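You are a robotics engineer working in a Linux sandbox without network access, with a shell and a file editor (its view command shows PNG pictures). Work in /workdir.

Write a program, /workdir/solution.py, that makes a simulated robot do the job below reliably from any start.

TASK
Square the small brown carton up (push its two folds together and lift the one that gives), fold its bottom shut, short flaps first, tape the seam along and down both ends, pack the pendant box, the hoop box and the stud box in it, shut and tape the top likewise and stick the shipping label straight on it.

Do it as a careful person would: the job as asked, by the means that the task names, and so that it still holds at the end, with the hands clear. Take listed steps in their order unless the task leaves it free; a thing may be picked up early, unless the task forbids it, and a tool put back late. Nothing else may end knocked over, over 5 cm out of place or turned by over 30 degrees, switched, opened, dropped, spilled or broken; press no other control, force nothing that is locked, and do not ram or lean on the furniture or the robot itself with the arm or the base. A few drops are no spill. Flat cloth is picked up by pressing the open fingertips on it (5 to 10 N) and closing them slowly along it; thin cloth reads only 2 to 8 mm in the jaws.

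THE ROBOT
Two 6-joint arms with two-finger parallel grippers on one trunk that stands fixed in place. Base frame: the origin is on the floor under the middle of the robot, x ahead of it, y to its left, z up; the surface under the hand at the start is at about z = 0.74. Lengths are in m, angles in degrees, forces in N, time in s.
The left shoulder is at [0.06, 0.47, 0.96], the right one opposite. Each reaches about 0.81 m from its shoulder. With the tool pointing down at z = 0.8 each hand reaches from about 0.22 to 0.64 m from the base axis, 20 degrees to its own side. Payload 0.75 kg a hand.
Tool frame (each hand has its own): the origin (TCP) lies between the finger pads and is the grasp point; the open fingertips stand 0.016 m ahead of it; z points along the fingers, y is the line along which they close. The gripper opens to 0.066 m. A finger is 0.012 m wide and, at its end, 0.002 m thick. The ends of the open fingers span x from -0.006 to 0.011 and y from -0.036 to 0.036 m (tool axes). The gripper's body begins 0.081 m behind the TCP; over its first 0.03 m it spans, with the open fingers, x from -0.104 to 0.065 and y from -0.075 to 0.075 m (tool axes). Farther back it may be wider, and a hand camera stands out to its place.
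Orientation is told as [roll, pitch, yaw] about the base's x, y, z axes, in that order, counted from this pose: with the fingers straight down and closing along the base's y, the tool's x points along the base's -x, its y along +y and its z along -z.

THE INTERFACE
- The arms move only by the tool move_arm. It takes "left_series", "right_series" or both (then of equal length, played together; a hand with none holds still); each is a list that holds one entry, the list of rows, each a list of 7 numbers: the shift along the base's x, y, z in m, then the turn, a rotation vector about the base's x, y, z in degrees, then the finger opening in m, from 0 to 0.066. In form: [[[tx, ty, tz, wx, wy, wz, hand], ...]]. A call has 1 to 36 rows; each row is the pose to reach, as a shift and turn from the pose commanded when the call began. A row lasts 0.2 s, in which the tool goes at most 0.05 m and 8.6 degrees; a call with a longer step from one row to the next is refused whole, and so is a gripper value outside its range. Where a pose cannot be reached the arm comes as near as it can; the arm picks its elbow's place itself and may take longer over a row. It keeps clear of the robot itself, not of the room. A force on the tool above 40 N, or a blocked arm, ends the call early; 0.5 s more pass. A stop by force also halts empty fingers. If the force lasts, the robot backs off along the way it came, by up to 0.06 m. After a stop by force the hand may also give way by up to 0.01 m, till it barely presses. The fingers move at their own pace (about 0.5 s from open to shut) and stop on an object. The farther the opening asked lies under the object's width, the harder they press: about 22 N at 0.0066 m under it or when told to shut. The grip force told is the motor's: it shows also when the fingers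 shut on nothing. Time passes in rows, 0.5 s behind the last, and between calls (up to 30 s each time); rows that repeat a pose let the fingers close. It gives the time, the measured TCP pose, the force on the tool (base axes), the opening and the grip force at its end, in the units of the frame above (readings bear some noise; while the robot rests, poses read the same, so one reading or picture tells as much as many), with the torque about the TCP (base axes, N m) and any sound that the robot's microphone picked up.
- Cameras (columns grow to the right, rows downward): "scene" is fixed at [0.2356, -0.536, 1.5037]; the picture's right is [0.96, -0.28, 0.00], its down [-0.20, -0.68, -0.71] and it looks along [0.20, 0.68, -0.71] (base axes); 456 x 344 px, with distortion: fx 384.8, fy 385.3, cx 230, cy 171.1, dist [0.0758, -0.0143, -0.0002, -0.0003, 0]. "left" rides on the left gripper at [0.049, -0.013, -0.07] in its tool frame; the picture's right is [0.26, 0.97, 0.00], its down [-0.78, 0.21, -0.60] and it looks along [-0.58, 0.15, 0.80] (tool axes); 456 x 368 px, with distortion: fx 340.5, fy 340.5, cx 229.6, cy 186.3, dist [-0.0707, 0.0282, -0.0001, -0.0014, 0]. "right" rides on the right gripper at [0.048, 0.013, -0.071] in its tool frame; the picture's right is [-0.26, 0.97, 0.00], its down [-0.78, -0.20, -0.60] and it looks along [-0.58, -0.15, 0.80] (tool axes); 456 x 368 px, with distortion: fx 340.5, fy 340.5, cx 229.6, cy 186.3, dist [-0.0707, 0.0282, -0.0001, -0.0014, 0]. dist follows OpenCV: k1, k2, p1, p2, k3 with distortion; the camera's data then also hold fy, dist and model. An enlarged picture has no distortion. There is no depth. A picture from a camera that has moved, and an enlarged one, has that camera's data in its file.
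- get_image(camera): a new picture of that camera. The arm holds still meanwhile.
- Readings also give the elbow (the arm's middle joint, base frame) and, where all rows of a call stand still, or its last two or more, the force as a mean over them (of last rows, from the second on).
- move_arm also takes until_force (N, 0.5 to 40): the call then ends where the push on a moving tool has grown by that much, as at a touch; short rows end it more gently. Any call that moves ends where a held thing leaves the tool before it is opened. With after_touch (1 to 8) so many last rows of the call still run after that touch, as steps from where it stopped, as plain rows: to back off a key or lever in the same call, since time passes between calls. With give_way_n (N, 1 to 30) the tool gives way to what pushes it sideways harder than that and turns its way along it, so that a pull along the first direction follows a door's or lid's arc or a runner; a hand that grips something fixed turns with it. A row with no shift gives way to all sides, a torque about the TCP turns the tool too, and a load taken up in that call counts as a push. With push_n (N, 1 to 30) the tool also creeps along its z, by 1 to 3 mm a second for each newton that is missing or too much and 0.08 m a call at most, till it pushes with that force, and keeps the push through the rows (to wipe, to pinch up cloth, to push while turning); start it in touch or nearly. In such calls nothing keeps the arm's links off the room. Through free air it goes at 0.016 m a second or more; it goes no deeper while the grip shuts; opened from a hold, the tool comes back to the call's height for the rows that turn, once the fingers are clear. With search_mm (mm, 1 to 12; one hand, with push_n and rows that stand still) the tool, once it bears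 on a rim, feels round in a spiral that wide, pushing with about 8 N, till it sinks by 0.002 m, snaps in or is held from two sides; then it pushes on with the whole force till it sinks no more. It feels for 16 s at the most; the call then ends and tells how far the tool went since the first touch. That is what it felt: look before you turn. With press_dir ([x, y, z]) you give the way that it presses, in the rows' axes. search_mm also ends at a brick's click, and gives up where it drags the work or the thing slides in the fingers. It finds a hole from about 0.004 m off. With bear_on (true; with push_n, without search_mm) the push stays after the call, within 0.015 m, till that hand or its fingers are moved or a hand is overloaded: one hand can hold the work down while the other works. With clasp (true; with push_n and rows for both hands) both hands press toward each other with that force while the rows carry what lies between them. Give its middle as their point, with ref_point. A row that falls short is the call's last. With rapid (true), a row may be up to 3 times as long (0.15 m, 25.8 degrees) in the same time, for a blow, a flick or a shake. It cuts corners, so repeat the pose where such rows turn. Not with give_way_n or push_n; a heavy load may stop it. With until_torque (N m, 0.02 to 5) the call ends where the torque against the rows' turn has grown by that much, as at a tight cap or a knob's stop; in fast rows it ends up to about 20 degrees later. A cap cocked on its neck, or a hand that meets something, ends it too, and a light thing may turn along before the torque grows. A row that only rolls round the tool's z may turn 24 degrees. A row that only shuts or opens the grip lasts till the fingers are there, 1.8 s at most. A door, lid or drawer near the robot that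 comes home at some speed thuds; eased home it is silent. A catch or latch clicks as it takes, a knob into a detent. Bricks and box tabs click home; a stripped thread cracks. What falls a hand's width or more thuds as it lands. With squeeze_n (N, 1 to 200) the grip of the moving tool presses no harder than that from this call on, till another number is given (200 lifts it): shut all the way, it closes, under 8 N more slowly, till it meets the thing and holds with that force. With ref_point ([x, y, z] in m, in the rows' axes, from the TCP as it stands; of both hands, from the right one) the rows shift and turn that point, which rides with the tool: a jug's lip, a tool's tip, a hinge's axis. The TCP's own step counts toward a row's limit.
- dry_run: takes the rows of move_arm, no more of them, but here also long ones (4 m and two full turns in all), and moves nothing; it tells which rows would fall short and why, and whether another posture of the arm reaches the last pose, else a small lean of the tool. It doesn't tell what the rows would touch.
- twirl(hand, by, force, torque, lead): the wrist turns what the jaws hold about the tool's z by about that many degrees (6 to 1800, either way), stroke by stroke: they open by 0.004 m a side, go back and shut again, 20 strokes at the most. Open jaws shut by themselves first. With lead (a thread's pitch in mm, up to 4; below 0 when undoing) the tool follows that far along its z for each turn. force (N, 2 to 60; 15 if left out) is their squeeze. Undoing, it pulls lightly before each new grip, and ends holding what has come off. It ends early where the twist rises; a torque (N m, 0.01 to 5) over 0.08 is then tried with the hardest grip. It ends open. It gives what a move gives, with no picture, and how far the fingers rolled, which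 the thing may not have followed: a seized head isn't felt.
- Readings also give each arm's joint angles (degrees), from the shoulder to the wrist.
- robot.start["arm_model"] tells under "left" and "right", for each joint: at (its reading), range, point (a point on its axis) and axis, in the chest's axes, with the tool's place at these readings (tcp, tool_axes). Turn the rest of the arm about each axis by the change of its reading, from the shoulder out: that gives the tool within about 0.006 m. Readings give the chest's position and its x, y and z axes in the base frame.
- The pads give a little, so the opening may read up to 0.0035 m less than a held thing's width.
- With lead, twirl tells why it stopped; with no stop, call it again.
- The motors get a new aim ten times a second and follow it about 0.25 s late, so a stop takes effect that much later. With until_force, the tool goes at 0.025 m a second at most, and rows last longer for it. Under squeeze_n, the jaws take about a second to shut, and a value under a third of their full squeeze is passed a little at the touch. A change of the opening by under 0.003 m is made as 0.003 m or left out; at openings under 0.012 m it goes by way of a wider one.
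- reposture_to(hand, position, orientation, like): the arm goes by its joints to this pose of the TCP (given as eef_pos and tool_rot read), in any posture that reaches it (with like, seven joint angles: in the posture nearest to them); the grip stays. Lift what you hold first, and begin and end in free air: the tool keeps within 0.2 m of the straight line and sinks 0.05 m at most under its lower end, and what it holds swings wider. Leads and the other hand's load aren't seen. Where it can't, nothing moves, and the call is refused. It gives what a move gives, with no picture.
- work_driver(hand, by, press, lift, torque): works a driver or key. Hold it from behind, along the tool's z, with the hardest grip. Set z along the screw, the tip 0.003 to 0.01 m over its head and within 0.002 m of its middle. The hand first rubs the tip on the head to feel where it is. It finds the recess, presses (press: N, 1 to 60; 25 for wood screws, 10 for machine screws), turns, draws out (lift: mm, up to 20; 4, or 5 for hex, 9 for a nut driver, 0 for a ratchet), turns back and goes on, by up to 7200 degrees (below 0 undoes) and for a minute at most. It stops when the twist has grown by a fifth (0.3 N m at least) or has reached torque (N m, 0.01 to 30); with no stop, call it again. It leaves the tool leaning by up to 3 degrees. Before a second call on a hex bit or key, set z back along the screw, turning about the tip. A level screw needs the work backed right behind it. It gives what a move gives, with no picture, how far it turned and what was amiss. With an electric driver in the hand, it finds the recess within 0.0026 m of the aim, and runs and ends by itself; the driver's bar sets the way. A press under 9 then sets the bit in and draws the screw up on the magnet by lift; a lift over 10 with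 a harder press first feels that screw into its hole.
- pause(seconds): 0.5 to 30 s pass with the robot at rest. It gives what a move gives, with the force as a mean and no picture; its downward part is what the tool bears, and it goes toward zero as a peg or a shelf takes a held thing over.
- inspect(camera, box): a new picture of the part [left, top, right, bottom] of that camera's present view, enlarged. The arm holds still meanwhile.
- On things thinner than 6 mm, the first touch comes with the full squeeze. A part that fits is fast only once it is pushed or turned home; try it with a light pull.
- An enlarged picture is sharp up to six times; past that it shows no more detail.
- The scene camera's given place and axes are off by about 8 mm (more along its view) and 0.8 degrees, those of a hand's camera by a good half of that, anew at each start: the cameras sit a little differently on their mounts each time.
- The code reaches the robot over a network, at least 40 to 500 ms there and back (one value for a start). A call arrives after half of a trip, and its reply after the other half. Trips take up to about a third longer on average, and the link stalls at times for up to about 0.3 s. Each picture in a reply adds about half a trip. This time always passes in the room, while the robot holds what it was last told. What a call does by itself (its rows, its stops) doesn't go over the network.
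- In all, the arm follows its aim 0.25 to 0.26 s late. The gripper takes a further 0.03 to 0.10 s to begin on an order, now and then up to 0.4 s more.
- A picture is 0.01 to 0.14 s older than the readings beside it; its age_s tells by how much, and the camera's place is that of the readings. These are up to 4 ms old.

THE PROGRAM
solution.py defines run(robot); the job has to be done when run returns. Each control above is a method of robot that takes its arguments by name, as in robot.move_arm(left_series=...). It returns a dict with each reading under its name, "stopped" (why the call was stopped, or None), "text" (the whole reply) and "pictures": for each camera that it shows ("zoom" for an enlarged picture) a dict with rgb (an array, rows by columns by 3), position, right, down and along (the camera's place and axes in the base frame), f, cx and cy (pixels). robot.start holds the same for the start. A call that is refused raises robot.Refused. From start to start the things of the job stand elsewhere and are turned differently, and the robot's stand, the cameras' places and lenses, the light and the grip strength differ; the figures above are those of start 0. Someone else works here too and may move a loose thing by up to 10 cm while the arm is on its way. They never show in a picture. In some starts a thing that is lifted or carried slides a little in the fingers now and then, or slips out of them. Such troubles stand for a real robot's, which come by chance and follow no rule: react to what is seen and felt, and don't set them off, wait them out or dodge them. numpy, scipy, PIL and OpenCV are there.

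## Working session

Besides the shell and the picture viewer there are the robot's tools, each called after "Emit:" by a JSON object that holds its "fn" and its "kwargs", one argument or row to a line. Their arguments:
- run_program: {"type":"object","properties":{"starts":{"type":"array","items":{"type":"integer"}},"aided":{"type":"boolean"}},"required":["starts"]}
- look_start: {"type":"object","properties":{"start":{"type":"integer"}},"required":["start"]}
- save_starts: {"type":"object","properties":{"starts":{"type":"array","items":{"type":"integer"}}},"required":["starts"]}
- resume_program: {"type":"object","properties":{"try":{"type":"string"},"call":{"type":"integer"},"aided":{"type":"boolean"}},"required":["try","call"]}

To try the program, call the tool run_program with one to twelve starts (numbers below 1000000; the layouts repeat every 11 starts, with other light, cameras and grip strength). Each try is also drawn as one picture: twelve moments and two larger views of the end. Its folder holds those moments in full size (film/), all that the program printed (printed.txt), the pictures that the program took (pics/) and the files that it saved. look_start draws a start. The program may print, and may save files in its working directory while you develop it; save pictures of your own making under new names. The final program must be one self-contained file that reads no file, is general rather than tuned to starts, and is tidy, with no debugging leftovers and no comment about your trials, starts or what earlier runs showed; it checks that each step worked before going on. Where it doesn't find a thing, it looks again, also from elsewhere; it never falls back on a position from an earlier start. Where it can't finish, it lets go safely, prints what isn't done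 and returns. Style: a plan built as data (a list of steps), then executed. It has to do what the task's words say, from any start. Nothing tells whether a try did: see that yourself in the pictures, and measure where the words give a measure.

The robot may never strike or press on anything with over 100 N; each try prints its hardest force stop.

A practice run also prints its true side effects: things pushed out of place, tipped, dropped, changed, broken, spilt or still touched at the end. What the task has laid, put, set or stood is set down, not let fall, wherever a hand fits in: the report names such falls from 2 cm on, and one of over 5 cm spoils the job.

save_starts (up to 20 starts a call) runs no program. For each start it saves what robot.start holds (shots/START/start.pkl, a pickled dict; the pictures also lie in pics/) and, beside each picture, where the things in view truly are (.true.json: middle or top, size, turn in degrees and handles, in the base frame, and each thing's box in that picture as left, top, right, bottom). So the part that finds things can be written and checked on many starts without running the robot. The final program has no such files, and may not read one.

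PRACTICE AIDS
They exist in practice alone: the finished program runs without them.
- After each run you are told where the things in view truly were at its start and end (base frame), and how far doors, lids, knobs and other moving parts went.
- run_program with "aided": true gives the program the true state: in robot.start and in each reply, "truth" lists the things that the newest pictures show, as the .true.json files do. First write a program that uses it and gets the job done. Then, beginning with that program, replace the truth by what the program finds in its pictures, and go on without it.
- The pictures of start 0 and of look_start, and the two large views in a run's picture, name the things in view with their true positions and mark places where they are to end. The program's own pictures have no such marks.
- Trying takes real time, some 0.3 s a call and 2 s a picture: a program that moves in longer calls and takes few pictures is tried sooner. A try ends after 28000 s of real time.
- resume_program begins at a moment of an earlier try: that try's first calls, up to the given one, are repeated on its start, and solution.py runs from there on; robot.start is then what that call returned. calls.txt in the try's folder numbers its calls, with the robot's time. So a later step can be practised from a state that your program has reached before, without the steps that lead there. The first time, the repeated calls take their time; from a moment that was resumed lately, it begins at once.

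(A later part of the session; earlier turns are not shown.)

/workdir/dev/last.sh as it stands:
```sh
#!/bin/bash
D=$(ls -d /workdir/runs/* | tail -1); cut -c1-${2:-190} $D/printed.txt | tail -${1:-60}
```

Emit:
{"fn": "run_program", "kwargs": {
  "starts": [7],
  "aided": true
}}

```text
start 7: the program crashed; ended at 98 s after 51 calls; force stops 0; side effects: none; picture: runs/026_start7/film.png
truly, at the start (base frame, m): pendant box middle [0.26, -0.044, 0.757], turned 0.0 degrees; small brown carton inside top [0.33, 0.275, 0.818], turned -90.0 degrees; hoop box middle [0.549, 0.082, 0.757], turned -180.0 degrees; stud box middle [0.413, -0.146, 0.757], turned 34.0 degrees; shipping label middle [0.563, -0.05, 0.815], turned -90.0 degrees; small brown carton right wall middle [0.37, 0.1, 0.744], turned to 2.0 degrees (shut 90.0, open 0.0); small brown carton left wall middle [0.37, 0.3, 0.748], turned to 2.0 degrees (shut 90.0, open 0.0); small brown carton back wall middle [0.37, 0.125, 0.751], turned to 178.0 degrees (shut 90.0, open 0.0); small brown carton right bottom flap middle [0.29, 0.1, 0.744], turned to -0.0 degrees (shut 90.0, open 0.0); small brown carton left top flap middle [0.45, 0.3, 0.748], turned to 0.0 degrees (shut 90.0, open 0.0); small brown carton front top flap middle [0.454, 0.275, 0.742], turned to 0.0 degrees (shut 90.0, open 0.0); small brown carton back bottom flap middle [0.286, 0.125, 0.751], turned to 0.0 degrees (shut 90.0, open 0.0); small brown carton right top flap middle [0.45, 0.1, 0.744], turned to -0.0 degrees (shut 90.0, open 0.0); small brown carton left bottom flap middle [0.29, 0.3, 0.748], turned to 0.0 degrees (shut 90.0, open 0.0); small brown carton back top flap middle [0.454, 0.125, 0.751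], turned to 0.0 degrees (shut 90.0, open 0.0); small brown carton front bottom flap middle [0.286, 0.275, 0.742], turned to 0.0 degrees (shut 90.0, open 0.0)
truly, at the end (base frame, m): pendant box middle [0.227, -0.217, 0.757], turned -6.0 degrees; small brown carton inside top [0.311, 0.05, 0.818], turned -96.0 degrees; hoop box middle [0.549, 0.082, 0.757], turned -180.0 degrees; shipping label middle [0.563, -0.05, 0.815], turned -90.0 degrees; small brown carton left wall middle [0.353, 0.071, 0.748], turned to 2.0 degrees (shut 90.0, open 0.0); small brown carton left top flap middle [0.433, 0.062, 0.748], turned to 0.0 degrees (shut 90.0, open 0.0); small brown carton left bottom flap middle [0.274, 0.079, 0.748], turned to 0.0 degrees (shut 90.0, open 0.0); small brown carton front top flap middle [0.434, 0.037, 0.742], turned to 0.1 degrees (shut 90.0, open 0.0); small brown carton front bottom flap middle [0.267, 0.054, 0.742], turned to 0.1 degrees (shut 90.0, open 0.0); small brown carton right wall middle [0.332, -0.129, 0.744], turned to 2.0 degrees (shut 90.0, open 0.0); small brown carton right bottom flap middle [0.253, -0.12, 0.744], turned to 0.2 degrees (shut 90.0, open 0.0); small brown carton back wall middle [0.335, -0.104, 0.751], turned to 178.0 degrees (shut 90.0, open 0.0); small brown carton right top flap middle [0.412, -0.137, 0.744], turned to -0.0 degrees (shut 90.0, open 0.0); small brown carton back bottom flap middle [0.252, -0.095, 0.751], turned to 0.0 degrees (shut 90.0, open 0.0); black fan pendant middle [0.505, -0.315, 0.77], turned -90.0 degrees; small brown carton back top flap middle [0.418, -0.112, 0.751], turned to 0.0 degrees (shut 90.0, open 0.0)
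truly, parts that move: small brown carton right wall turns from 90 (shut) to 0 (open) degrees: 2 at the start, 2 to 2 on the way, 2 at the end; small brown carton left wall turns from 90 (shut) to 0 (open) degrees: 2 at the start, 2 to 2 on the way, 2 at the end; small brown carton back wall turns from 90 (shut) to 0 (open) degrees: 178 at the start, 178 to 178 on the way, 178 at the end; small brown carton right bottom flap turns from 90 (shut) to 0 (open) degrees: -0 at the start, -0 to 0.2 on the way, 0.2 at the end; small brown carton left top flap turns from 90 (shut) to 0 (open) degrees: 0 at the start, 0 to 0 on the way, 0 at the end; small brown carton front top flap turns from 90 (shut) to 0 (open) degrees: 0 at the start, 0 to 0.1 on the way, 0.1 at the end; small brown carton back bottom flap turns from 90 (shut) to 0 (open) degrees: 0 at the start, 0 to 0 on the way, 0 at the end; small brown carton right top flap turns from 90 (shut) to 0 (open) degrees: -0 at the start, -0 to -0 on the way, -0 at the end
7644] dp [ 8.8  3.8 -2.8] dR [ 0.1 -0.1  0.5] F [-3.8 11.2  9. ] w 0.066
  t51.6 carton [ 0.343 -0.029  0.746] u [-0.11 -0.99  0.  ] v [ 0.99 -0.11 -0.  ] phi 2.0 bB:0 bt:0 fB:0 ft:0 lB:0 lt:0 rt:-0
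touch l [0.3473 0.0273 0.7769] dp [0. 0. 0.] dR [0. 0. 0.] F [ 5.4 -8.3 -3.1] w 0.066
l [0.3418 0.0222 0.7703] dp [ 1.   3.4 -6.6] dR [0.7 0.4 0.8] F [-5.1 10.   1.6] w 0.066
  t62.2 carton [ 0.343 -0.029  0.746] u [-0.11 -0.99  0.  ] v [ 0.99 -0.11 -0.  ] phi 2.0 bB:0 bt:0 fB:0 ft:0 lB:0 lt:0 rt:-0
touch l [0.3469 0.0334 0.7814] dp [0. 0. 0.] dR [0. 0. 0.] F [-1.6  1.7 -1.8] w 0.066
l [0.3397 0.0291 0.7721] dp [-0.7  4.2 -9.3] dR [1.4 0.6 0.5] F [-4.6 10.   2.5] w 0.066
== mark slid call 36 t 72.5
  t72.5 carton [ 0.343 -0.029  0.746] u [-0.11 -0.99  0.  ] v [ 0.99 -0.11 -0.  ] phi 2.0 bB:0 bt:0 fB:0 ft:0 lB:0 lt:0
touch l [0.3674 0.1672 0.7515] dp [0. 0. 0.] dR [0. 0. 0.] F [-0.8  2.5  0.3] w 0.0
l [0.3673 0.1661 0.7525] dp [-0.1 -1.1  3. ] dR [-0.1  0.3 -0.1] F [-2.6  1.4 -0.2] w 0.0
touch r [ 0.3224 -0.2297  0.7597] dp [0. 0. 0.] dR [0. 0. 0.] F [1.1 0.2 4. ] w 0.0
0 r [ 0.32   -0.2298  0.7602] dp [-2.9 -5.1 -3.9] dR [-0.5  0.2 -0.3] F [-4.5 -5.3  1.9] w 0.0 [-2.3  1.8  0.5]
r [ 0.3205 -0.2018  0.826 ] dp [-3.  -4.8 -3.3] dR [-0.6  0.5 -0.7] F [-0.1 -1.7 -5.4] w 0.0 l [0.3678 0.166  0.7532] dp [ 0.4 -1.2  3.7] dR [ 0.2  0.2 -0.4] F [-1.4  1.1 -0.1] w 0.0
  t90.1 carton [ 0.343 -0.029  0.746] u [-0.11 -0.99  0.  ] v [ 0.99 -0.11 -0.  ] phi 2.0 bB:0 bt:0 fB:0 ft:0 lB:0 lt:0 rt:-0
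r [ 0.3285 -0.119   0.8863] dp [-4.  -5.8 -9.6] dR [-1.2  1.  -0.9] F [-5.1 -5.4  0.1] w 0.0 l [0.368  0.1658 0.7533] dp [ 0.6 -1.4  3.8] dR [ 0.1  0.2 -0.4] F [-0.8  2.   0.5] w 0.0
  t93.8 carton [ 0.343 -0.029  0.746] u [-0.11 -0.99  0.  ] v [ 0.99 -0.11 -0.  ] phi 2.0 bB:0 bt:0 fB:0 ft:0 lB:0 lt:0 rt:-0
== mark open call 50 t 97.8
  t97.8 carton [ 0.343 -0.029  0.746] u [-0.11 -0.99  0.  ] v [ 0.99 -0.11 -0.  ] phi 2.0 bB:0 bt:0 fB:0 ft:0 lB:0 lt:0 rt:-0
Traceback (most recent call last):
  File "solution.py", line 11, in run
    overbend(B,136); B.mark('square')
    ~~~~~~~~^^^^^^^
  File "/workdir/dev/st.py", line 66, in overbend
    h,u,yaw,phi=hinge_of(B); v=np.cross(UP,u); assert phi>20
                                                      ^^^^^^
AssertionError
```

```bash
cd /workdir; dev/last.sh 60 | sed -n 5,24p
```

```text
r [ 0.2899 -0.469   0.7622] dp [-0.1  1.   0.2] dR [ 0.4 -0.1  0. ] F [ 0.6 -1.9  8.6] w 0.0548
  t37.3 carton [0.37  0.2   0.746] u [-0. -1.  0.] v [ 1. -0. -0.] phi 2.0 bB:0 fB:0 ft:0 lB:0 lt:0
touch l [0.373  0.2543 0.7672] dp [0. 0. 0.] dR [0. 0. 0.] F [-0.6  0.5  2.6] w 0.066
l [0.3564 0.0192 0.7644] dp [ 8.8  3.8 -2.8] dR [ 0.1 -0.1  0.5] F [-3.8 11.2  9. ] w 0.066
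  t51.6 carton [ 0.343 -0.029  0.746] u [-0.11 -0.99  0.  ] v [ 0.99 -0.11 -0.  ] phi 2.0 bB:0 bt:0 fB:0 ft:0 lB:0 lt:0 rt:-0
touch l [0.3473 0.0273 0.7769] dp [0. 0. 0.] dR [0. 0. 0.] F [ 5.4 -8.3 -3.1] w 0.066
l [0.3418 0.0222 0.7703] dp [ 1.   3.4 -6.6] dR [0.7 0.4 0.8] F [-5.1 10.   1.6] w 0.066
  t62.2 carton [ 0.343 -0.029  0.746] u [-0.11 -0.99  0.  ] v [ 0.99 -0.11 -0.  ] phi 2.0 bB:0 bt:0 fB:0 ft:0 lB:0 lt:0 rt:-0
touch l [0.3469 0.0334 0.7814] dp [0. 0. 0.] dR [0. 0. 0.] F [-1.6  1.7 -1.8] w 0.066
l [0.3397 0.0291 0.7721] dp [-0.7  4.2 -9.3] dR [1.4 0.6 0.5] F [-4.6 10.   2.5] w 0.066
== mark slid call 36 t 72.5
  t72.5 carton [ 0.343 -0.029  0.746] u [-0.11 -0.99  0.  ] v [ 0.99 -0.11 -0.  ] phi 2.0 bB:0 bt:0 fB:0 ft:0 lB:0 lt:0
touch l [0.3674 0.1672 0.7515] dp [0. 0. 0.] dR [0. 0. 0.] F [-0.8  2.5  0.3] w 0.0
l [0.3673 0.1661 0.7525] dp [-0.1 -1.1  3. ] dR [-0.1  0.3 -0.1] F [-2.6  1.4 -0.2] w 0.0
touch r [ 0.3224 -0.2297  0.7597] dp [0. 0. 0.] dR [0. 0. 0.] F [1.1 0.2 4. ] w 0.0
0 r [ 0.32   -0.2298  0.7602] dp [-2.9 -5.1 -3.9] dR [-0.5  0.2 -0.3] F [-4.5 -5.3  1.9] w 0.0 [-2.3  1.8  0.5]
r [ 0.3205 -0.2018  0.826 ] dp [-3.  -4.8 -3.3] dR [-0.6  0.5 -0.7] F [-0.1 -1.7 -5.4] w 0.0 l [0.3678 0.166  0.7532] dp [ 0.4 -1.2  3.7] dR [ 0.2  0.2 -0.4] F [-1.4  1.1 -0.1] w 0.0
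  t90.1 carton [ 0.343 -0.029  0.746] u [-0.11 -0.99  0.  ] v [ 0.99 -0.11 -0.  ] phi 2.0 bB:0 bt:0 fB:0 ft:0 lB:0 lt:0 rt:-0
r [ 0.3285 -0.119   0.8863] dp [-4.  -5.8 -9.6] dR [-1.2  1.  -0.9] F [-5.1 -5.4  0.1] w 0.0 l [0.368  0.1658 0.7533] dp [ 0.6 -1.4  3.8] dR [ 0.1  0.2 -0.4] F [-0.8  2.   0.5] w 0.0
  t93.8 carton [ 0.343 -0.029  0.746] u [-0.11 -0.99  0.  ] v [ 0.99 -0.11 -0.  ] phi 2.0 bB:0 bt:0 fB:0 ft:0 lB:0 lt:0 rt:-0
```

```bash
cd /workdir; ls; ls runs | tail -5
```

```text
dev
pics
runs
shots
solution.py
start0
022_start7
023_start7
024_start7
025_start7
026_start7
```

```bash
cd /workdir; cat dev/kin.py dev/core.py dev/util.py dev/st.py solution.py
```

```text
import numpy as np, pickle
from scipy.spatial.transform import Rotation as Rot
np.set_printoptions(precision=4,suppress=True,linewidth=160)
R0=np.diag([-1.,1.,-1.])
def rv(v): return Rot.from_rotvec(np.radians(np.asarray(v,float))).as_matrix()
def rvec(R): return np.degrees(Rot.from_matrix(R).as_rotvec())
def rpy(a): return Rot.from_euler('xyz',a,degrees=True).as_matrix()@R0
def unit(v):
    v=np.asarray(v,float); return v/np.linalg.norm(v)
def frame(z,y=None,x=None):
    z=unit(z)
    if y is not None:
        y=np.asarray(y,float); y=unit(y-z*(y@z)); x=np.cross(y,z)
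    else:
        x=np.asarray(x,float); x=unit(x-z*(x@z)); y=np.cross(z,x)
    return np.column_stack([x,y,z])
def axang(a,t):
    K=np.array([[0,-a[2],a[1]],[a[2],0,-a[0]],[-a[1],a[0],0]])
    return np.eye(3)+np.sin(t)*K+(1-np.cos(t))*K@K
class Kin:
    J=[0,1,3,4,5,6]
    def __init__(s,start,side):
        m=start['arm_model'][side]; c=np.array(start['chest position'])
        s.at=np.array(m['at'])[s.J]; s.rng=np.array(m['range'])[s.J]
        s.pt=np.array(m['point'])[s.J]+c; s.ax=np.array([unit(m['axis'][j]) for j in s.J])
        s.tcp=np.array(m['tcp'])+c; s.R=Rot.from_matrix(np.array(m['tool_axes']).T).as_matrix()
    def fk(s,q,full=False):
        R=np.eye(3); t=np.zeros(3); P=[];A=[]
        for i in range(6):
            p=R@s.pt[i]+t; a=R@s.ax[i]; P.append(p);A.append(a)
            D=axang(a,np.radians(q[i]-s.at[i])); R=D@R; t=D@(t-p)+p
        if full: return R@s.tcp+t,R@s.R,np.array(P),np.array(A)
        return R@s.tcp+t,R@s.R
    def ik(s,p,R,q0=None,n=60):
        q=np.array(s.at if q0 is None else q0,float)
        for _ in range(n):
            pp,RR,P,A=s.fk(q,True)
            e=np.r_[p-pp,0.2*np.radians(rvec(R@RR.T))]
            if np.linalg.norm(e)<2e-5: break
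            Jm=np.vstack([np.cross(A,pp-P).T,0.2*A.T])
            dq=np.degrees(Jm.T@np.linalg.solve(Jm@Jm.T+1e-4*np.eye(6),e))
            dq*=min(1,15/max(abs(dq).max(),1e-9))
            q=np.clip(q+dq,s.rng[:,0],s.rng[:,1])
        return q,np.linalg.norm(e)
from kin import *
import re, cv2
T=0.74; UP=np.array([0,0,1.])
SLACK=np.array([.25,.68,.55,.22,.18,.35])
class Hand:
    def __init__(s,B,side):
        s.B=B; s.side=side; s.kin=Kin(B.robot.start,side)
        s.cp,s.cR=s.pos,s.rot; s.way=np.zeros(6); s.sag=np.zeros(6); s.w=min(0.066,max(0,s.width)); s.sync()
    @property
    def pos(s): return np.array(s.B.last[s.side+'_eef_pos'])
    @property
    def rot(s): return rpy(s.B.last[s.side+'_tool_rot'])
    @property
    def force(s): return np.array(s.B.last[s.side+'_ft_force'])
    @property
    def width(s): return s.B.last[s.side+'_gripper_width']
    @property
    def q(s): return np.array(s.B.last[s.side+'_joint angles'])[Kin.J]
    @property
    def dp(s): return s.pos-s.p
    def sync(s): s.p,s.R=s.pos,s.rot; s.qd=s.kin.ik(s.p,s.R,s.q)[0]
    def trim(s):
        """at rest in free air: what is left between command and reading is sag"""
        s.qd=s.kin.ik(s.pos,s.rot,s.q)[0]; qc,e=s.kin.ik(s.cp,s.cR,s.qd)
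        if e<1e-3: s.sag=np.clip(s.qd-qc+SLACK*s.way,-4,4)
    def commands(s,poses):
        out=[]; q,way=s.qd,s.way
        for p,R,w in poses:
            q1,e=s.kin.ik(p,R,q,12); way=np.clip(way+(q1-q)/0.06,-1,1); q=q1
            if e>0.006: raise Exception(f'unreachable {s.side} {p.round(3)} z {R[:,2].round(2)} q {q.round(0)} {e:.3f}')
            (a,A),(b,Bm)=s.kin.fk(q),s.kin.fk(q+SLACK*way-s.sag)
            out.append((p+b-a,Bm@A.T@R,w,p,R,q,way))
        return out
    def __repr__(s): return f"{s.side[0]} {s.pos} dp {np.round(s.dp*1000,1)} dR {np.round(rvec(s.rot@s.R.T),1)} F {s.force} w {s.width}"
class Bot:
    def __init__(s,robot):
        s.robot=robot; s.last=robot.start; s.truth={}; s.n=0
        s.note(robot.start); s.L=Hand(s,'left'); s.R=Hand(s,'right')
    def note(s,r):
        if 'left_eef_pos' in r:
            s.last=r
            for l in r['text'].split('\n'):
                if not l.startswith(('left_','right_','time_s','chest','left joints allow','right joints allow','stopped','stops so far','taken')): print('   #',l[:200])
        for t in r.get('truth',[]): s.truth[t['name'].replace('small brown ','')]=t
        return r
    def pic(s,cam='scene',box=None):
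        r=s.robot.get_image(camera=cam) if box is None else s.robot.inspect(camera=cam,box=[int(b) for b in box])
        s.n+=1; s.note(r); return list(r['pictures'].values())[0]
    def play(s,tracks,v=0.035,wv=6.5,free=False,**kw):
        hs=list(tracks); cur={h:(h.p,h.R,h.w) for h in hs}; dense={h:[] for h in hs}
        for k in range(max(len(t) for t in tracks.values())):
            n=1;nx={}
            for h in hs:
                t=list(tracks[h][min(k,len(tracks[h])-1)])+[None]*2; c=cur[h]
                nx[h]=(np.array(c[0] if t[0] is None else t[0],float),c[1] if t[1] is None else t[1],c[2] if t[2] is None else t[2])
                n=max(n,int(np.ceil(max(np.linalg.norm(nx[h][0]-c[0])/v,np.linalg.norm(rvec(nx[h][1]@c[1].T))/wv)-1e-6)))
            for h in hs:
                c=cur[h];e=nx[h];a=rvec(e[1]@c[1].T)
                for i in range(1,n+1): dense[h].append((c[0]+(e[0]-c[0])*i/n,rv(a*i/n)@c[1],c[2]+(e[2]-c[2])*i/n))
                cur[h]=e
        rows={h:h.commands(dense[h]) for h in hs}
        for h in hs:
            prev=(h.cp,h.cR)
            for i,c in enumerate(rows[h]):
                d=c[0]-prev[0]; a=rvec(c[1]@prev[1].T)
                prev=(prev[0]+d*min(1,0.049/max(np.linalg.norm(d),1e-9)),rv(a*min(1,8.4/max(np.linalg.norm(a),1e-9)))@prev[1]); rows[h][i]=prev+c[2:]
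        for i in range(0,len(rows[hs[0]]),36):
            part={h:rows[h][i:i+36] for h in hs}
            args={h.side+'_series':[[[float(x) for x in (*(c[0]-h.cp),*rvec(c[1]@h.cR.T),min(0.066,max(0,c[2])))] for c in part[h]]] for h in hs}
            s.n+=1; r=s.note(s.robot.move_arm(**args,**kw))
            if r['stopped']:
                if 'as much as was asked' not in r['stopped']: print('   stopped:',r['stopped'][:200])
                m=re.search(r'row (\d+)',r['stopped']); k=int(m.group(1))-1 if m else 0
                for h in hs:
                    c=part[h][min(k,len(part[h])-1)]; h.w=c[2]
                    if "on the row's line" in r['stopped']:
                        a=part[h][k-1][0] if k else h.cp; d=c[0]-a
                        h.cp=a+d*((h.pos-a)@d)/max(d@d,1e-12); h.cR=c[1]; h.way=c[6]
                    else: h.cp,h.cR=h.pos,h.rot; h.way=np.zeros(6)
                    h.sync()
                return r
            for h in hs:
                h.cp,h.cR,h.w,h.p,h.R,h.qd,h.way=part[h][-1]
                if any(k.startswith(h.side+' hand out of reach') for k in r) and np.linalg.norm(h.p-h.pos)>0.015:
                    print('   short',h); h.cp,h.cR=h.pos,h.rot; h.sync()
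        if free:
            for h in hs: h.trim()
        return r
    def go(s,h,p=None,R=None,w=None,**kw): return s.play({h:[(p,R,w)]},**kw)
    def fly(s,h,*poses,**kw): return s.play({h:list(poses)},free=True,**kw)
    def joints(s,h,qs,w=None,**kw):
        q=h.qd; P=[]
        for q1 in qs:
            n=int(abs(q1-q).max()/5)+1
            P+=[(*h.kin.fk(q+(q1-q)*k/n),w) for k in range(1,n+1)]; q=q1
        return s.play({h:P},**kw)
    def jump(s,h,p,R,like=None):
        a=Rot.from_matrix(R@R0.T).as_euler('xyz',degrees=True)
        kw={} if like is None else {'like':[float(x) for x in np.insert(like,2,0)]}
        s.n+=1; s.note(s.robot.reposture_to(hand=h.side,position=[float(x) for x in p],orientation=[float(x) for x in a],**kw))
        h.cp,h.cR=np.array(p,float),R; h.way=np.zeros(6); h.trim(); h.p,h.R=h.cp,R
    def mark(s,name):
        """saves the state, for resuming"""
        print('== mark',name,'call',s.n,'t',s.last['time_s'])
        pickle.dump({'n':s.n,'truth':s.truth,**{h.side:{k:getattr(h,k) for k in ('cp','cR','way','sag','w','p','R','qd')} for h in (s.L,s.R)},'memo':getattr(s,'memo',{})},open(f'mark_{name}.pkl','wb'))
    def restore(s,run,name):
        d=pickle.load(open(f'/workdir/runs/{run}/mark_{name}.pkl','rb')); s.truth=d['truth']; s.memo=d['memo']
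        for h in (s.L,s.R): h.__dict__.update(d[h.side])
from core import *
CAM={'left':(np.array([0.049,-0.013,-0.07]),np.array([[0.26,0.97,0],[-0.78,0.21,-0.6],[-0.58,0.15,0.8]]).T),
     'right':(np.array([0.048,0.013,-0.071]),np.array([[-0.26,0.97,0],[-0.78,-0.2,-0.6],[-0.58,-0.15,0.8]]).T)}
def campose(side,eye,target,down):
    """tool pose for a camera at eye looking at target, picture's down near 'down'"""
    C=frame(np.array(target)-np.array(eye),y=down); c,Rc=CAM[side]; Rc=Rot.from_matrix(Rc).as_matrix()
    R=C@Rc.T; return np.array(eye)-R@c,R
def proj(c,P):
    P=np.asarray(P,float)-np.array(c['position']); z=P@np.array(c['along']); x=P@np.array(c['right'])/z; y=P@np.array(c['down'])/z
    if 'dist' in c:
        k1,k2,p1,p2,k3=c['dist']; r=x*x+y*y; f=1+k1*r+k2*r*r+k3*r**3
        x,y=x*f+2*p1*x*y+p2*(r+2*x*x),y*f+p1*(r+2*y*y)+2*p2*x*y
    return np.stack([c['f']*x+c['cx'],c.get('fy',c['f'])*y+c['cy']],-1)
def zoom(B,P,half,cam='scene',c=None):
    c=c or B.scene; u,v=proj(c,P); d=half*c['f']/((np.array(P)-c['position'])@np.array(c['along']))
    H,W=c['rgb'].shape[:2]
    return B.pic(cam,[max(0,u-d),max(0,v-d*0.76),min(W,u+d),min(H,v+d*0.76)])
def tilt(heading,t,roll=0):
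    """tool leaning t deg from straight down, pointing toward heading; roll 0: camera underneath"""
    return rv([0,0,heading])@rv([0,-t,0])@R0@rv([0,0,roll])
def angles(B):
    B.truth={}
    B.pic('scene')
    o=[]
    for n,t in sorted(B.truth.items()):
        if n.startswith('carton') and 'now' in t: o.append(''.join(w[0] if w!='bottom' else 'B' for w in n.split()[1:])+f":{t['now']:.0f}")
    c=B.truth.get('carton'); i=B.truth.get('carton inside')
    print('  t',B.last['time_s'],' '.join(o),'|',c and (c['centre'],c['yaw'],c['tilt']),i and (i['top'],i['yaw']))
UP=np.array([0,0,1.])
def gunR(alpha,th):
    s=np.array([np.cos(np.radians(alpha)),np.sin(np.radians(alpha)),0])
    t=np.radians(th); X=-UP*np.cos(t)-s*np.sin(t); Y=-s*np.cos(t)+UP*np.sin(t)
    return np.column_stack([X,Y,np.cross(X,Y)])

def sols(K,p,R):
    out=[]; rng=np.random.default_rng(0)
    for k in range(16):
        q0=np.array([40,10,90,rng.uniform(-170,170),rng.uniform(-100,100),rng.uniform(-170,170)])
        q,e=K.ik(p,R,q0,80)
        if e<1e-3 and not any(abs(q-o).max()<3 for o in out): out.append(q)
    return sorted(out,key=lambda q:abs(q[3]))
ROLLER=np.array([0.141,-0.05,0])
def graspG(tau): return frame([np.sin(np.radians(tau)),0,-np.cos(np.radians(tau))],y=[0,1,0])
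import sys as _s, io as _io
class Quiet:
    """keeps the run's reply short: the log goes to log.txt"""
    def __enter__(s): s.o=_s.stdout; _s.stdout=open('log.txt','w',buffering=1)
    def __exit__(s,*a): _s.stdout=s.o
from scipy.optimize import least_squares
def true_gun(B,guess):
    t=B.truth['red tape gun']; c=np.array(t['centre']); h=np.array(t['handles'][0])
    def res(x):
        R=rv(x)@guess
        f=(abs(R[2])*[0.1535,0.0625,0.029]).sum()
        return np.r_[(c+R@[-0.0934,-0.017,0]-h)/0.0005,(np.degrees(np.arccos(R[2,2]))-t['tilt'])/0.4,
                     ((np.degrees(np.arctan2(R[1,0],R[0,0]))-t['yaw']+180)%360-180)*np.hypot(R[0,0],R[1,0])/0.5,x/4]
    R=rv(least_squares(res,np.zeros(3),loss='soft_l1').x)@guess
    return c,R
from util import *
def tcp(tip,R): return np.array(tip,float)-0.016*R[:,2]
def true_carton(B,cams=('scene',),quiet=False):
    B.truth={k:v for k,v in B.truth.items() if 'carton' not in k}
    for c in cams: B.pic(c)
    E={k[7:]:v for k,v in B.truth.items() if k.startswith('carton ') and 'pivot' in v}
    phi=[(180-v['now'] if k=='back wall' else v['now']) for k,v in E.items() if 'wall' in k]
    phi=phi[0] if phi else 90.
    c,s=np.cos(np.radians(phi)),np.sin(np.radians(phi)); a=np.array([0.1,0,0]); b=0.075*np.array([c,0,s]); v=np.array([0,1.,0]); n=np.array([s,0,-c])
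    M={'right wall':(a-b,-v),'back wall':(a+b,-v),'left wall':(b-a,-v)}
    for nm,sg in (('bottom',-1),('top',1)):
        M[f'front {nm} flap']=(-b+sg*0.0457*v-[0,0,0.0015],sg*a/0.1); M[f'back {nm} flap']=(b+sg*0.0457*v+[0,0,0.002],-sg*a/0.1)
        M[f'left {nm} flap']=(-a+sg*0.0418*v-0.002*n,-sg*b/0.075); M[f'right {nm} flap']=(a+sg*0.0418*v+0.002*n,sg*b/0.075)
    P=np.array([M[k][0] for k in E]); Q=np.array([E[k]['pivot'] for k in E])
    R=Rot.align_vectors(np.vstack([Q-Q.mean(0),[0.03*np.array(E[k]['axis']) for k in E]]),np.vstack([P-P.mean(0),[0.03*M[k][1] for k in E]]))[0].as_matrix()
    o=Q.mean(0)-R@P.mean(0)
    if not quiet: print(f"  t{B.last['time_s']} carton",o.round(3),'u',R[:,0].round(2),'v',R[:,1].round(2),'phi',phi,' '.join(k[0]+k.split()[1][0].replace('b','B')+f":{v['now']:.0f}" for k,v in sorted(E.items()) if 'flap' in k))
    return o,R,phi

def Rz(a): return rv([0,0,a])
def yaw_of(u): return np.degrees(np.arctan2(u[1],u[0]))
def wrap(a): return (a+180)%360-180
def arc(phi,u,r=0.15): return r*(np.cos(np.radians(phi))*u+np.sin(np.radians(phi))*UP)
def park(B): B.play({B.L:[([0.33,0.42,1.05],R0)],B.R:[([0.33,-0.42,1.05],R0)]},free=True)
def move_box(B,h,name,dest,yaw):
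    t=B.truth[name]; y=(t['yaw']-(45 if h.side=='right' else -45)+90)%180-90+(45 if h.side=='right' else -45)
    R=Rz(y)@R0; p=np.array(t['centre'])+0.007*UP
    B.fly(h,(p+0.12*UP,R,0.066),(p+0.05*UP,)); B.go(h,p,v=0.02); B.go(h,w=0); print(name,h)
    R1=Rz(yaw)@R0; d=np.array([*dest,p[2]])
    B.fly(h,(p+0.12*UP,),(d+0.12*UP,R1),(d+0.03*UP,)); B.go(h,d-0.002*UP,v=0.012); print(h); B.go(h,w=0.066); B.fly(h,(d+0.12*UP,))
def touch_down(B,h,tip,R,w,z=T):
    p=tcp([tip[0],tip[1],z+0.025],R)
    B.fly(h,(p+0.06*UP,R,w),(p,)); B.go(h,p-0.045*UP,until_force=8); print('touch',h)
def slide_blank(B,goal,gyaw):
    L=B.L
    for k in range(3):
        o,Rc,phi=true_carton(B); u=Rc[:,0]; c=o-0.075*u; yaw=yaw_of(u)
        d=np.r_[np.array(goal)-c[:2],0]; a=wrap(gyaw-yaw)
        if np.linalg.norm(d)<0.02 and abs(a)<6: break
        touch_down(B,L,c+0.02*u,Rz(yaw)@R0,0.066,T+0.01)
        p=L.p; B.play({L:[(p,)]*3+[(p+d+(Rz(a)@u-u)*0.02+0.004*unit(d),Rz(a)@L.R)]},v=0.012,wv=3,push_n=7); print(L)
        B.go(L,L.p+0.05*UP); B.jump(L,L.pos+[0,0.15,0.15],R0)
def begin(B):
    for h in (B.L,B.R): B.jump(h,h.pos+0.02*UP,R0)
def open_blank(B):
    L,R=B.L,B.R
    o,Rc,phi=true_carton(B); yaw=yaw_of(Rc[:,0]); u=Rz(yaw)[:,0]; c=o-0.075*u
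    touch_down(B,L,c-0.12*u,tilt(yaw,19,180),0); B.go(L,L.p-0.002*UP); print(L)
    touch_down(B,R,c+0.27*u,tilt(yaw+180,15),0); z=R.pos[2]; B.fly(R,(R.p+0.005*UP,))
    for k in range(14):
        p=R.p-0.005*u; p[2]+=(z+0.005-R.pos[2])*(1 if k==0 else 0.7)
        B.go(R,p)
        if R.dp@u>0.005: break
    print(k,R,L.force)
    tip=R.pos+0.016*R.R[:,2]-0.015*u; h=tip-arc(2,u)
    def at(a): Q=tilt(yaw+180,15+a*0.25); return tcp(h+arc(a,u)+0.009*u*np.clip((a-35)/30,0,1)-0.003*UP*np.clip((a-35)/30,0,1),Q),Q
    B.play({R:[at(a) for a in (10,20,30)]},v=0.01); print(R,L); true_carton(B)
    B.play({R:[at(a) for a in (40,50,60,70,77)]},v=0.01); print(R,L); true_carton(B)
    B.play({R:[at(a) for a in range(70,29,-10)]},v=0.02); B.fly(R,(R.p+0.07*u+0.02*UP,)); 
def hinge_of(B,quiet=False):
    o,Rc,phi=true_carton(B,quiet=quiet); yaw=yaw_of(Rc[:,0]); u=Rz(yaw)[:,0]
    h=o+0.1*u-0.5*arc(phi,u); h[2]=T+0.002
    return h,u,yaw,phi
def overbend(B,top):
    L,R=B.L,B.R
    h,u,yaw,phi=hinge_of(B); v=np.cross(UP,u); assert phi>20
    tip=L.pos+0.016*L.R[:,2]-0.004*u; Q=tilt(yaw,35,180); B.go(L,L.p+0.015*UP-0.003*u); B.fly(L,(tcp(tip+0.015*UP,Q),Q)); B.go(L,L.p-0.03*UP,until_force=8); print(L)
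    h,u,yaw,phi=hinge_of(B)
    def pose(a,push=0,down=0):
        k=min(a,95); b=np.interp(k,[phi,95],[0.024,0.034])
        C=h+arc(a,u)+0.002*UP+0.002*u/np.tan(np.radians(k/2)); P1=C-(b+0.004)*u; P2=C-arc(k,u,b)
        y=unit(P1-P2); z=np.cross(y,v); z*=-np.sign(z@u)
        Q=frame(z,y=y); Q=Q if Q[0,0]<0 else frame(z,y=-y)
        return tcp((P1+P2)/2-push*u-down*UP,Q),Q,np.linalg.norm(P1-P2)
    p,Q,g=pose(phi); B.fly(R,(p-0.06*Q[:,2],Q,0.04)); B.go(R,p,v=0.015); B.go(R,w=g); print(R); B.pic('right')
    for a in list(range(int(phi)+10,76,10))+[82]: B.play({R:[pose(a,0.005,0.003)]},v=0.01); print(a,R,L.force,true_carton(B,quiet=True)[2])
    B.play({R:[pose(84,0.002,0.007)]},v=0.015); print(R); B.pic('right')
    B.fly(L,(L.pos-0.02*u+0.004*UP,),(L.pos-0.1*u+0.04*UP,),(L.pos-0.15*u+0.15*UP,)); true_carton(B)
    for a in list(range(95,top,10))+[top]: B.play({R:[pose(a,0.002,0.006 if a<110 else 0.002)]},v=0.01); print(a,R)
    true_carton(B); B.pic('right')
    B.play({R:[pose(a,0,-0.003) for a in range(top-10,89,-10)]},v=0.015)
    B.go(R,R.p-0.06*R.R[:,2],v=0.015); true_carton(B)
import sys,time; sys.path.insert(0,'/workdir/dev')
from st import *
def run(robot):
    B=Bot(robot); L,R=B.L,B.R; B.scene=robot.start['pictures']['scene']
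    begin(B)
    move_box(B,R,'pendant box',[0.29,-0.56],0)
    move_box(B,R,'stud box',[0.29,-0.47],0)
    park(B)
    slide_blank(B,[0.345,0.04],-90); B.mark('slid')
    open_blank(B); B.mark('open')
    overbend(B,136); B.mark('square')
```

View /workdir/start0/pics/000_scene.png

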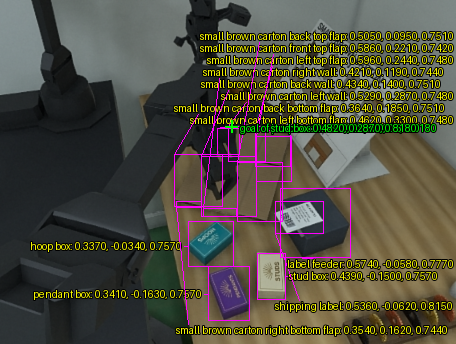

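```bash
cd /workdir; cat runs/026_start7/printed.txt | cut -c1-220 | head -40; ls runs/026_start7 runs/026_start7/film; cat dev/last.sh dev/show.sh dev/mont.py
```

```text
pendant box r [ 0.261  -0.0445  0.7616] dp [ 1.  -0.5 -2.4] dR [ 0.2  0.3 -0.3] F [-1.   2.1  6.4] w 0.056
   stopped: stopped in row 6 (right hand): the held thing left the tool; the commanded pose is now the measured one
r [ 0.2911 -0.5595  0.7693] dp [1.1 0.5 7.3] dR [ 1.1 -1.   0. ] F [-4.6  2.6  3.6] w 0.0
stud box r [ 0.4129 -0.1475  0.7636] dp [-0.1 -1.5 -0.4] dR [0.4 0.3 0. ] F [2.7 2.1 6.2] w 0.0548
r [ 0.2899 -0.469   0.7622] dp [-0.1  1.   0.2] dR [ 0.4 -0.1  0. ] F [ 0.6 -1.9  8.6] w 0.0548
  t37.3 carton [0.37  0.2   0.746] u [-0. -1.  0.] v [ 1. -0. -0.] phi 2.0 bB:0 fB:0 ft:0 lB:0 lt:0
touch l [0.373  0.2543 0.7672] dp [0. 0. 0.] dR [0. 0. 0.] F [-0.6  0.5  2.6] w 0.066
l [0.3564 0.0192 0.7644] dp [ 8.8  3.8 -2.8] dR [ 0.1 -0.1  0.5] F [-3.8 11.2  9. ] w 0.066
  t51.6 carton [ 0.343 -0.029  0.746] u [-0.11 -0.99  0.  ] v [ 0.99 -0.11 -0.  ] phi 2.0 bB:0 bt:0 fB:0 ft:0 lB:0 lt:0 rt:-0
touch l [0.3473 0.0273 0.7769] dp [0. 0. 0.] dR [0. 0. 0.] F [ 5.4 -8.3 -3.1] w 0.066
l [0.3418 0.0222 0.7703] dp [ 1.   3.4 -6.6] dR [0.7 0.4 0.8] F [-5.1 10.   1.6] w 0.066
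  t62.2 carton [ 0.343 -0.029  0.746] u [-0.11 -0.99  0.  ] v [ 0.99 -0.11 -0.  ] phi 2.0 bB:0 bt:0 fB:0 ft:0 lB:0 lt:0 rt:-0
touch l [0.3469 0.0334 0.7814] dp [0. 0. 0.] dR [0. 0. 0.] F [-1.6  1.7 -1.8] w 0.066
l [0.3397 0.0291 0.7721] dp [-0.7  4.2 -9.3] dR [1.4 0.6 0.5] F [-4.6 10.   2.5] w 0.066
== mark slid call 36 t 72.5
  t72.5 carton [ 0.343 -0.029  0.746] u [-0.11 -0.99  0.  ] v [ 0.99 -0.11 -0.  ] phi 2.0 bB:0 bt:0 fB:0 ft:0 lB:0 lt:0
touch l [0.3674 0.1672 0.7515] dp [0. 0. 0.] dR [0. 0. 0.] F [-0.8  2.5  0.3] w 0.0
l [0.3673 0.1661 0.7525] dp [-0.1 -1.1  3. ] dR [-0.1  0.3 -0.1] F [-2.6  1.4 -0.2] w 0.0
touch r [ 0.3224 -0.2297  0.7597] dp [0. 0. 0.] dR [0. 0. 0.] F [1.1 0.2 4. ] w 0.0
0 r [ 0.32   -0.2298  0.7602] dp [-2.9 -5.1 -3.9] dR [-0.5  0.2 -0.3] F [-4.5 -5.3  1.9] w 0.0 [-2.3  1.8  0.5]
r [ 0.3205 -0.2018  0.826 ] dp [-3.  -4.8 -3.3] dR [-0.6  0.5 -0.7] F [-0.1 -1.7 -5.4] w 0.0 l [0.3678 0.166  0.7532] dp [ 0.4 -1.2  3.7] dR [ 0.2  0.2 -0.4] F [-1.4  1.1 -0.1] w 0.0
  t90.1 carton [ 0.343 -0.029  0.746] u [-0.11 -0.99  0.  ] v [ 0.99 -0.11 -0.  ] phi 2.0 bB:0 bt:0 fB:0 ft:0 lB:0 lt:0 rt:-0
r [ 0.3285 -0.119   0.8863] dp [-4.  -5.8 -9.6] dR [-1.2  1.  -0.9] F [-5.1 -5.4  0.1] w 0.0 l [0.368  0.1658 0.7533] dp [ 0.6 -1.4  3.8] dR [ 0.1  0.2 -0.4] F [-0.8  2.   0.5] w 0.0
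  t93.8 carton [ 0.343 -0.029  0.746] u [-0.11 -0.99  0.  ] v [ 0.99 -0.11 -0.  ] phi 2.0 bB:0 bt:0 fB:0 ft:0 lB:0 lt:0 rt:-0
== mark open call 50 t 97.8
  t97.8 carton [ 0.343 -0.029  0.746] u [-0.11 -0.99  0.  ] v [ 0.99 -0.11 -0.  ] phi 2.0 bB:0 bt:0 fB:0 ft:0 lB:0 lt:0 rt:-0
Traceback (most recent call last):
  File "solution.py", line 11, in run
    overbend(B,136); B.mark('square')
    ~~~~~~~~^^^^^^^
  File "/workdir/dev/st.py", line 66, in overbend
    h,u,yaw,phi=hinge_of(B); v=np.cross(UP,u); assert phi>20
                                                      ^^^^^^
AssertionError
runs/026_start7:
calls.txt
film
film.png
mark_open.pkl
mark_slid.pkl
pics
printed.txt
solution.py

runs/026_start7/film:
00_0s.png
01_17s.png
02_25s.png
03_37s.png
04_43s.png
05_52s.png
06_57s.png
07_68s.png
08_79s.png
09_90s.png
10_94s.png
11_98s.png
#!/bin/bash
D=$(ls -d /workdir/runs/* | tail -1); cut -c1-${2:-190} $D/printed.txt | tail -${1:-60}
#!/bin/bash
# show.sh cols scale [grep pattern] [max]
D=$(ls -d /workdir/runs/* | tail -1); python3 /workdir/dev/mont.py $1 $2 $(ls $D/pics/*.png | grep -v /000_ | grep -E "${3:-.}" | ${4:-head -20})
import sys,glob
from PIL import Image, ImageDraw
def mont(fs,cols=3,out='/workdir/pics/m.png',scale=1.0):
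    ims=[Image.open(f).convert('RGB') for f in fs]
    W=int(max(i.width for i in ims)*scale);H=int(max(i.height for i in ims)*scale)
    cols=min(cols,len(ims))
    im=Image.new('RGB',(W*cols,H*((len(ims)+cols-1)//cols)))
    for k,(f,i) in enumerate(zip(fs,ims)):
        i=i.resize((int(i.width*scale),int(i.height*scale)),Image.LANCZOS)
        ImageDraw.Draw(i).text((3,3),f.split('/')[-1][:-4],fill=(255,255,0))
        im.paste(i,((k%cols)*W,(k//cols)*H))
    im.save(out)
if __name__=='__main__':
    mont(sys.argv[3:],int(sys.argv[1]),scale=float(sys.argv[2]))
```

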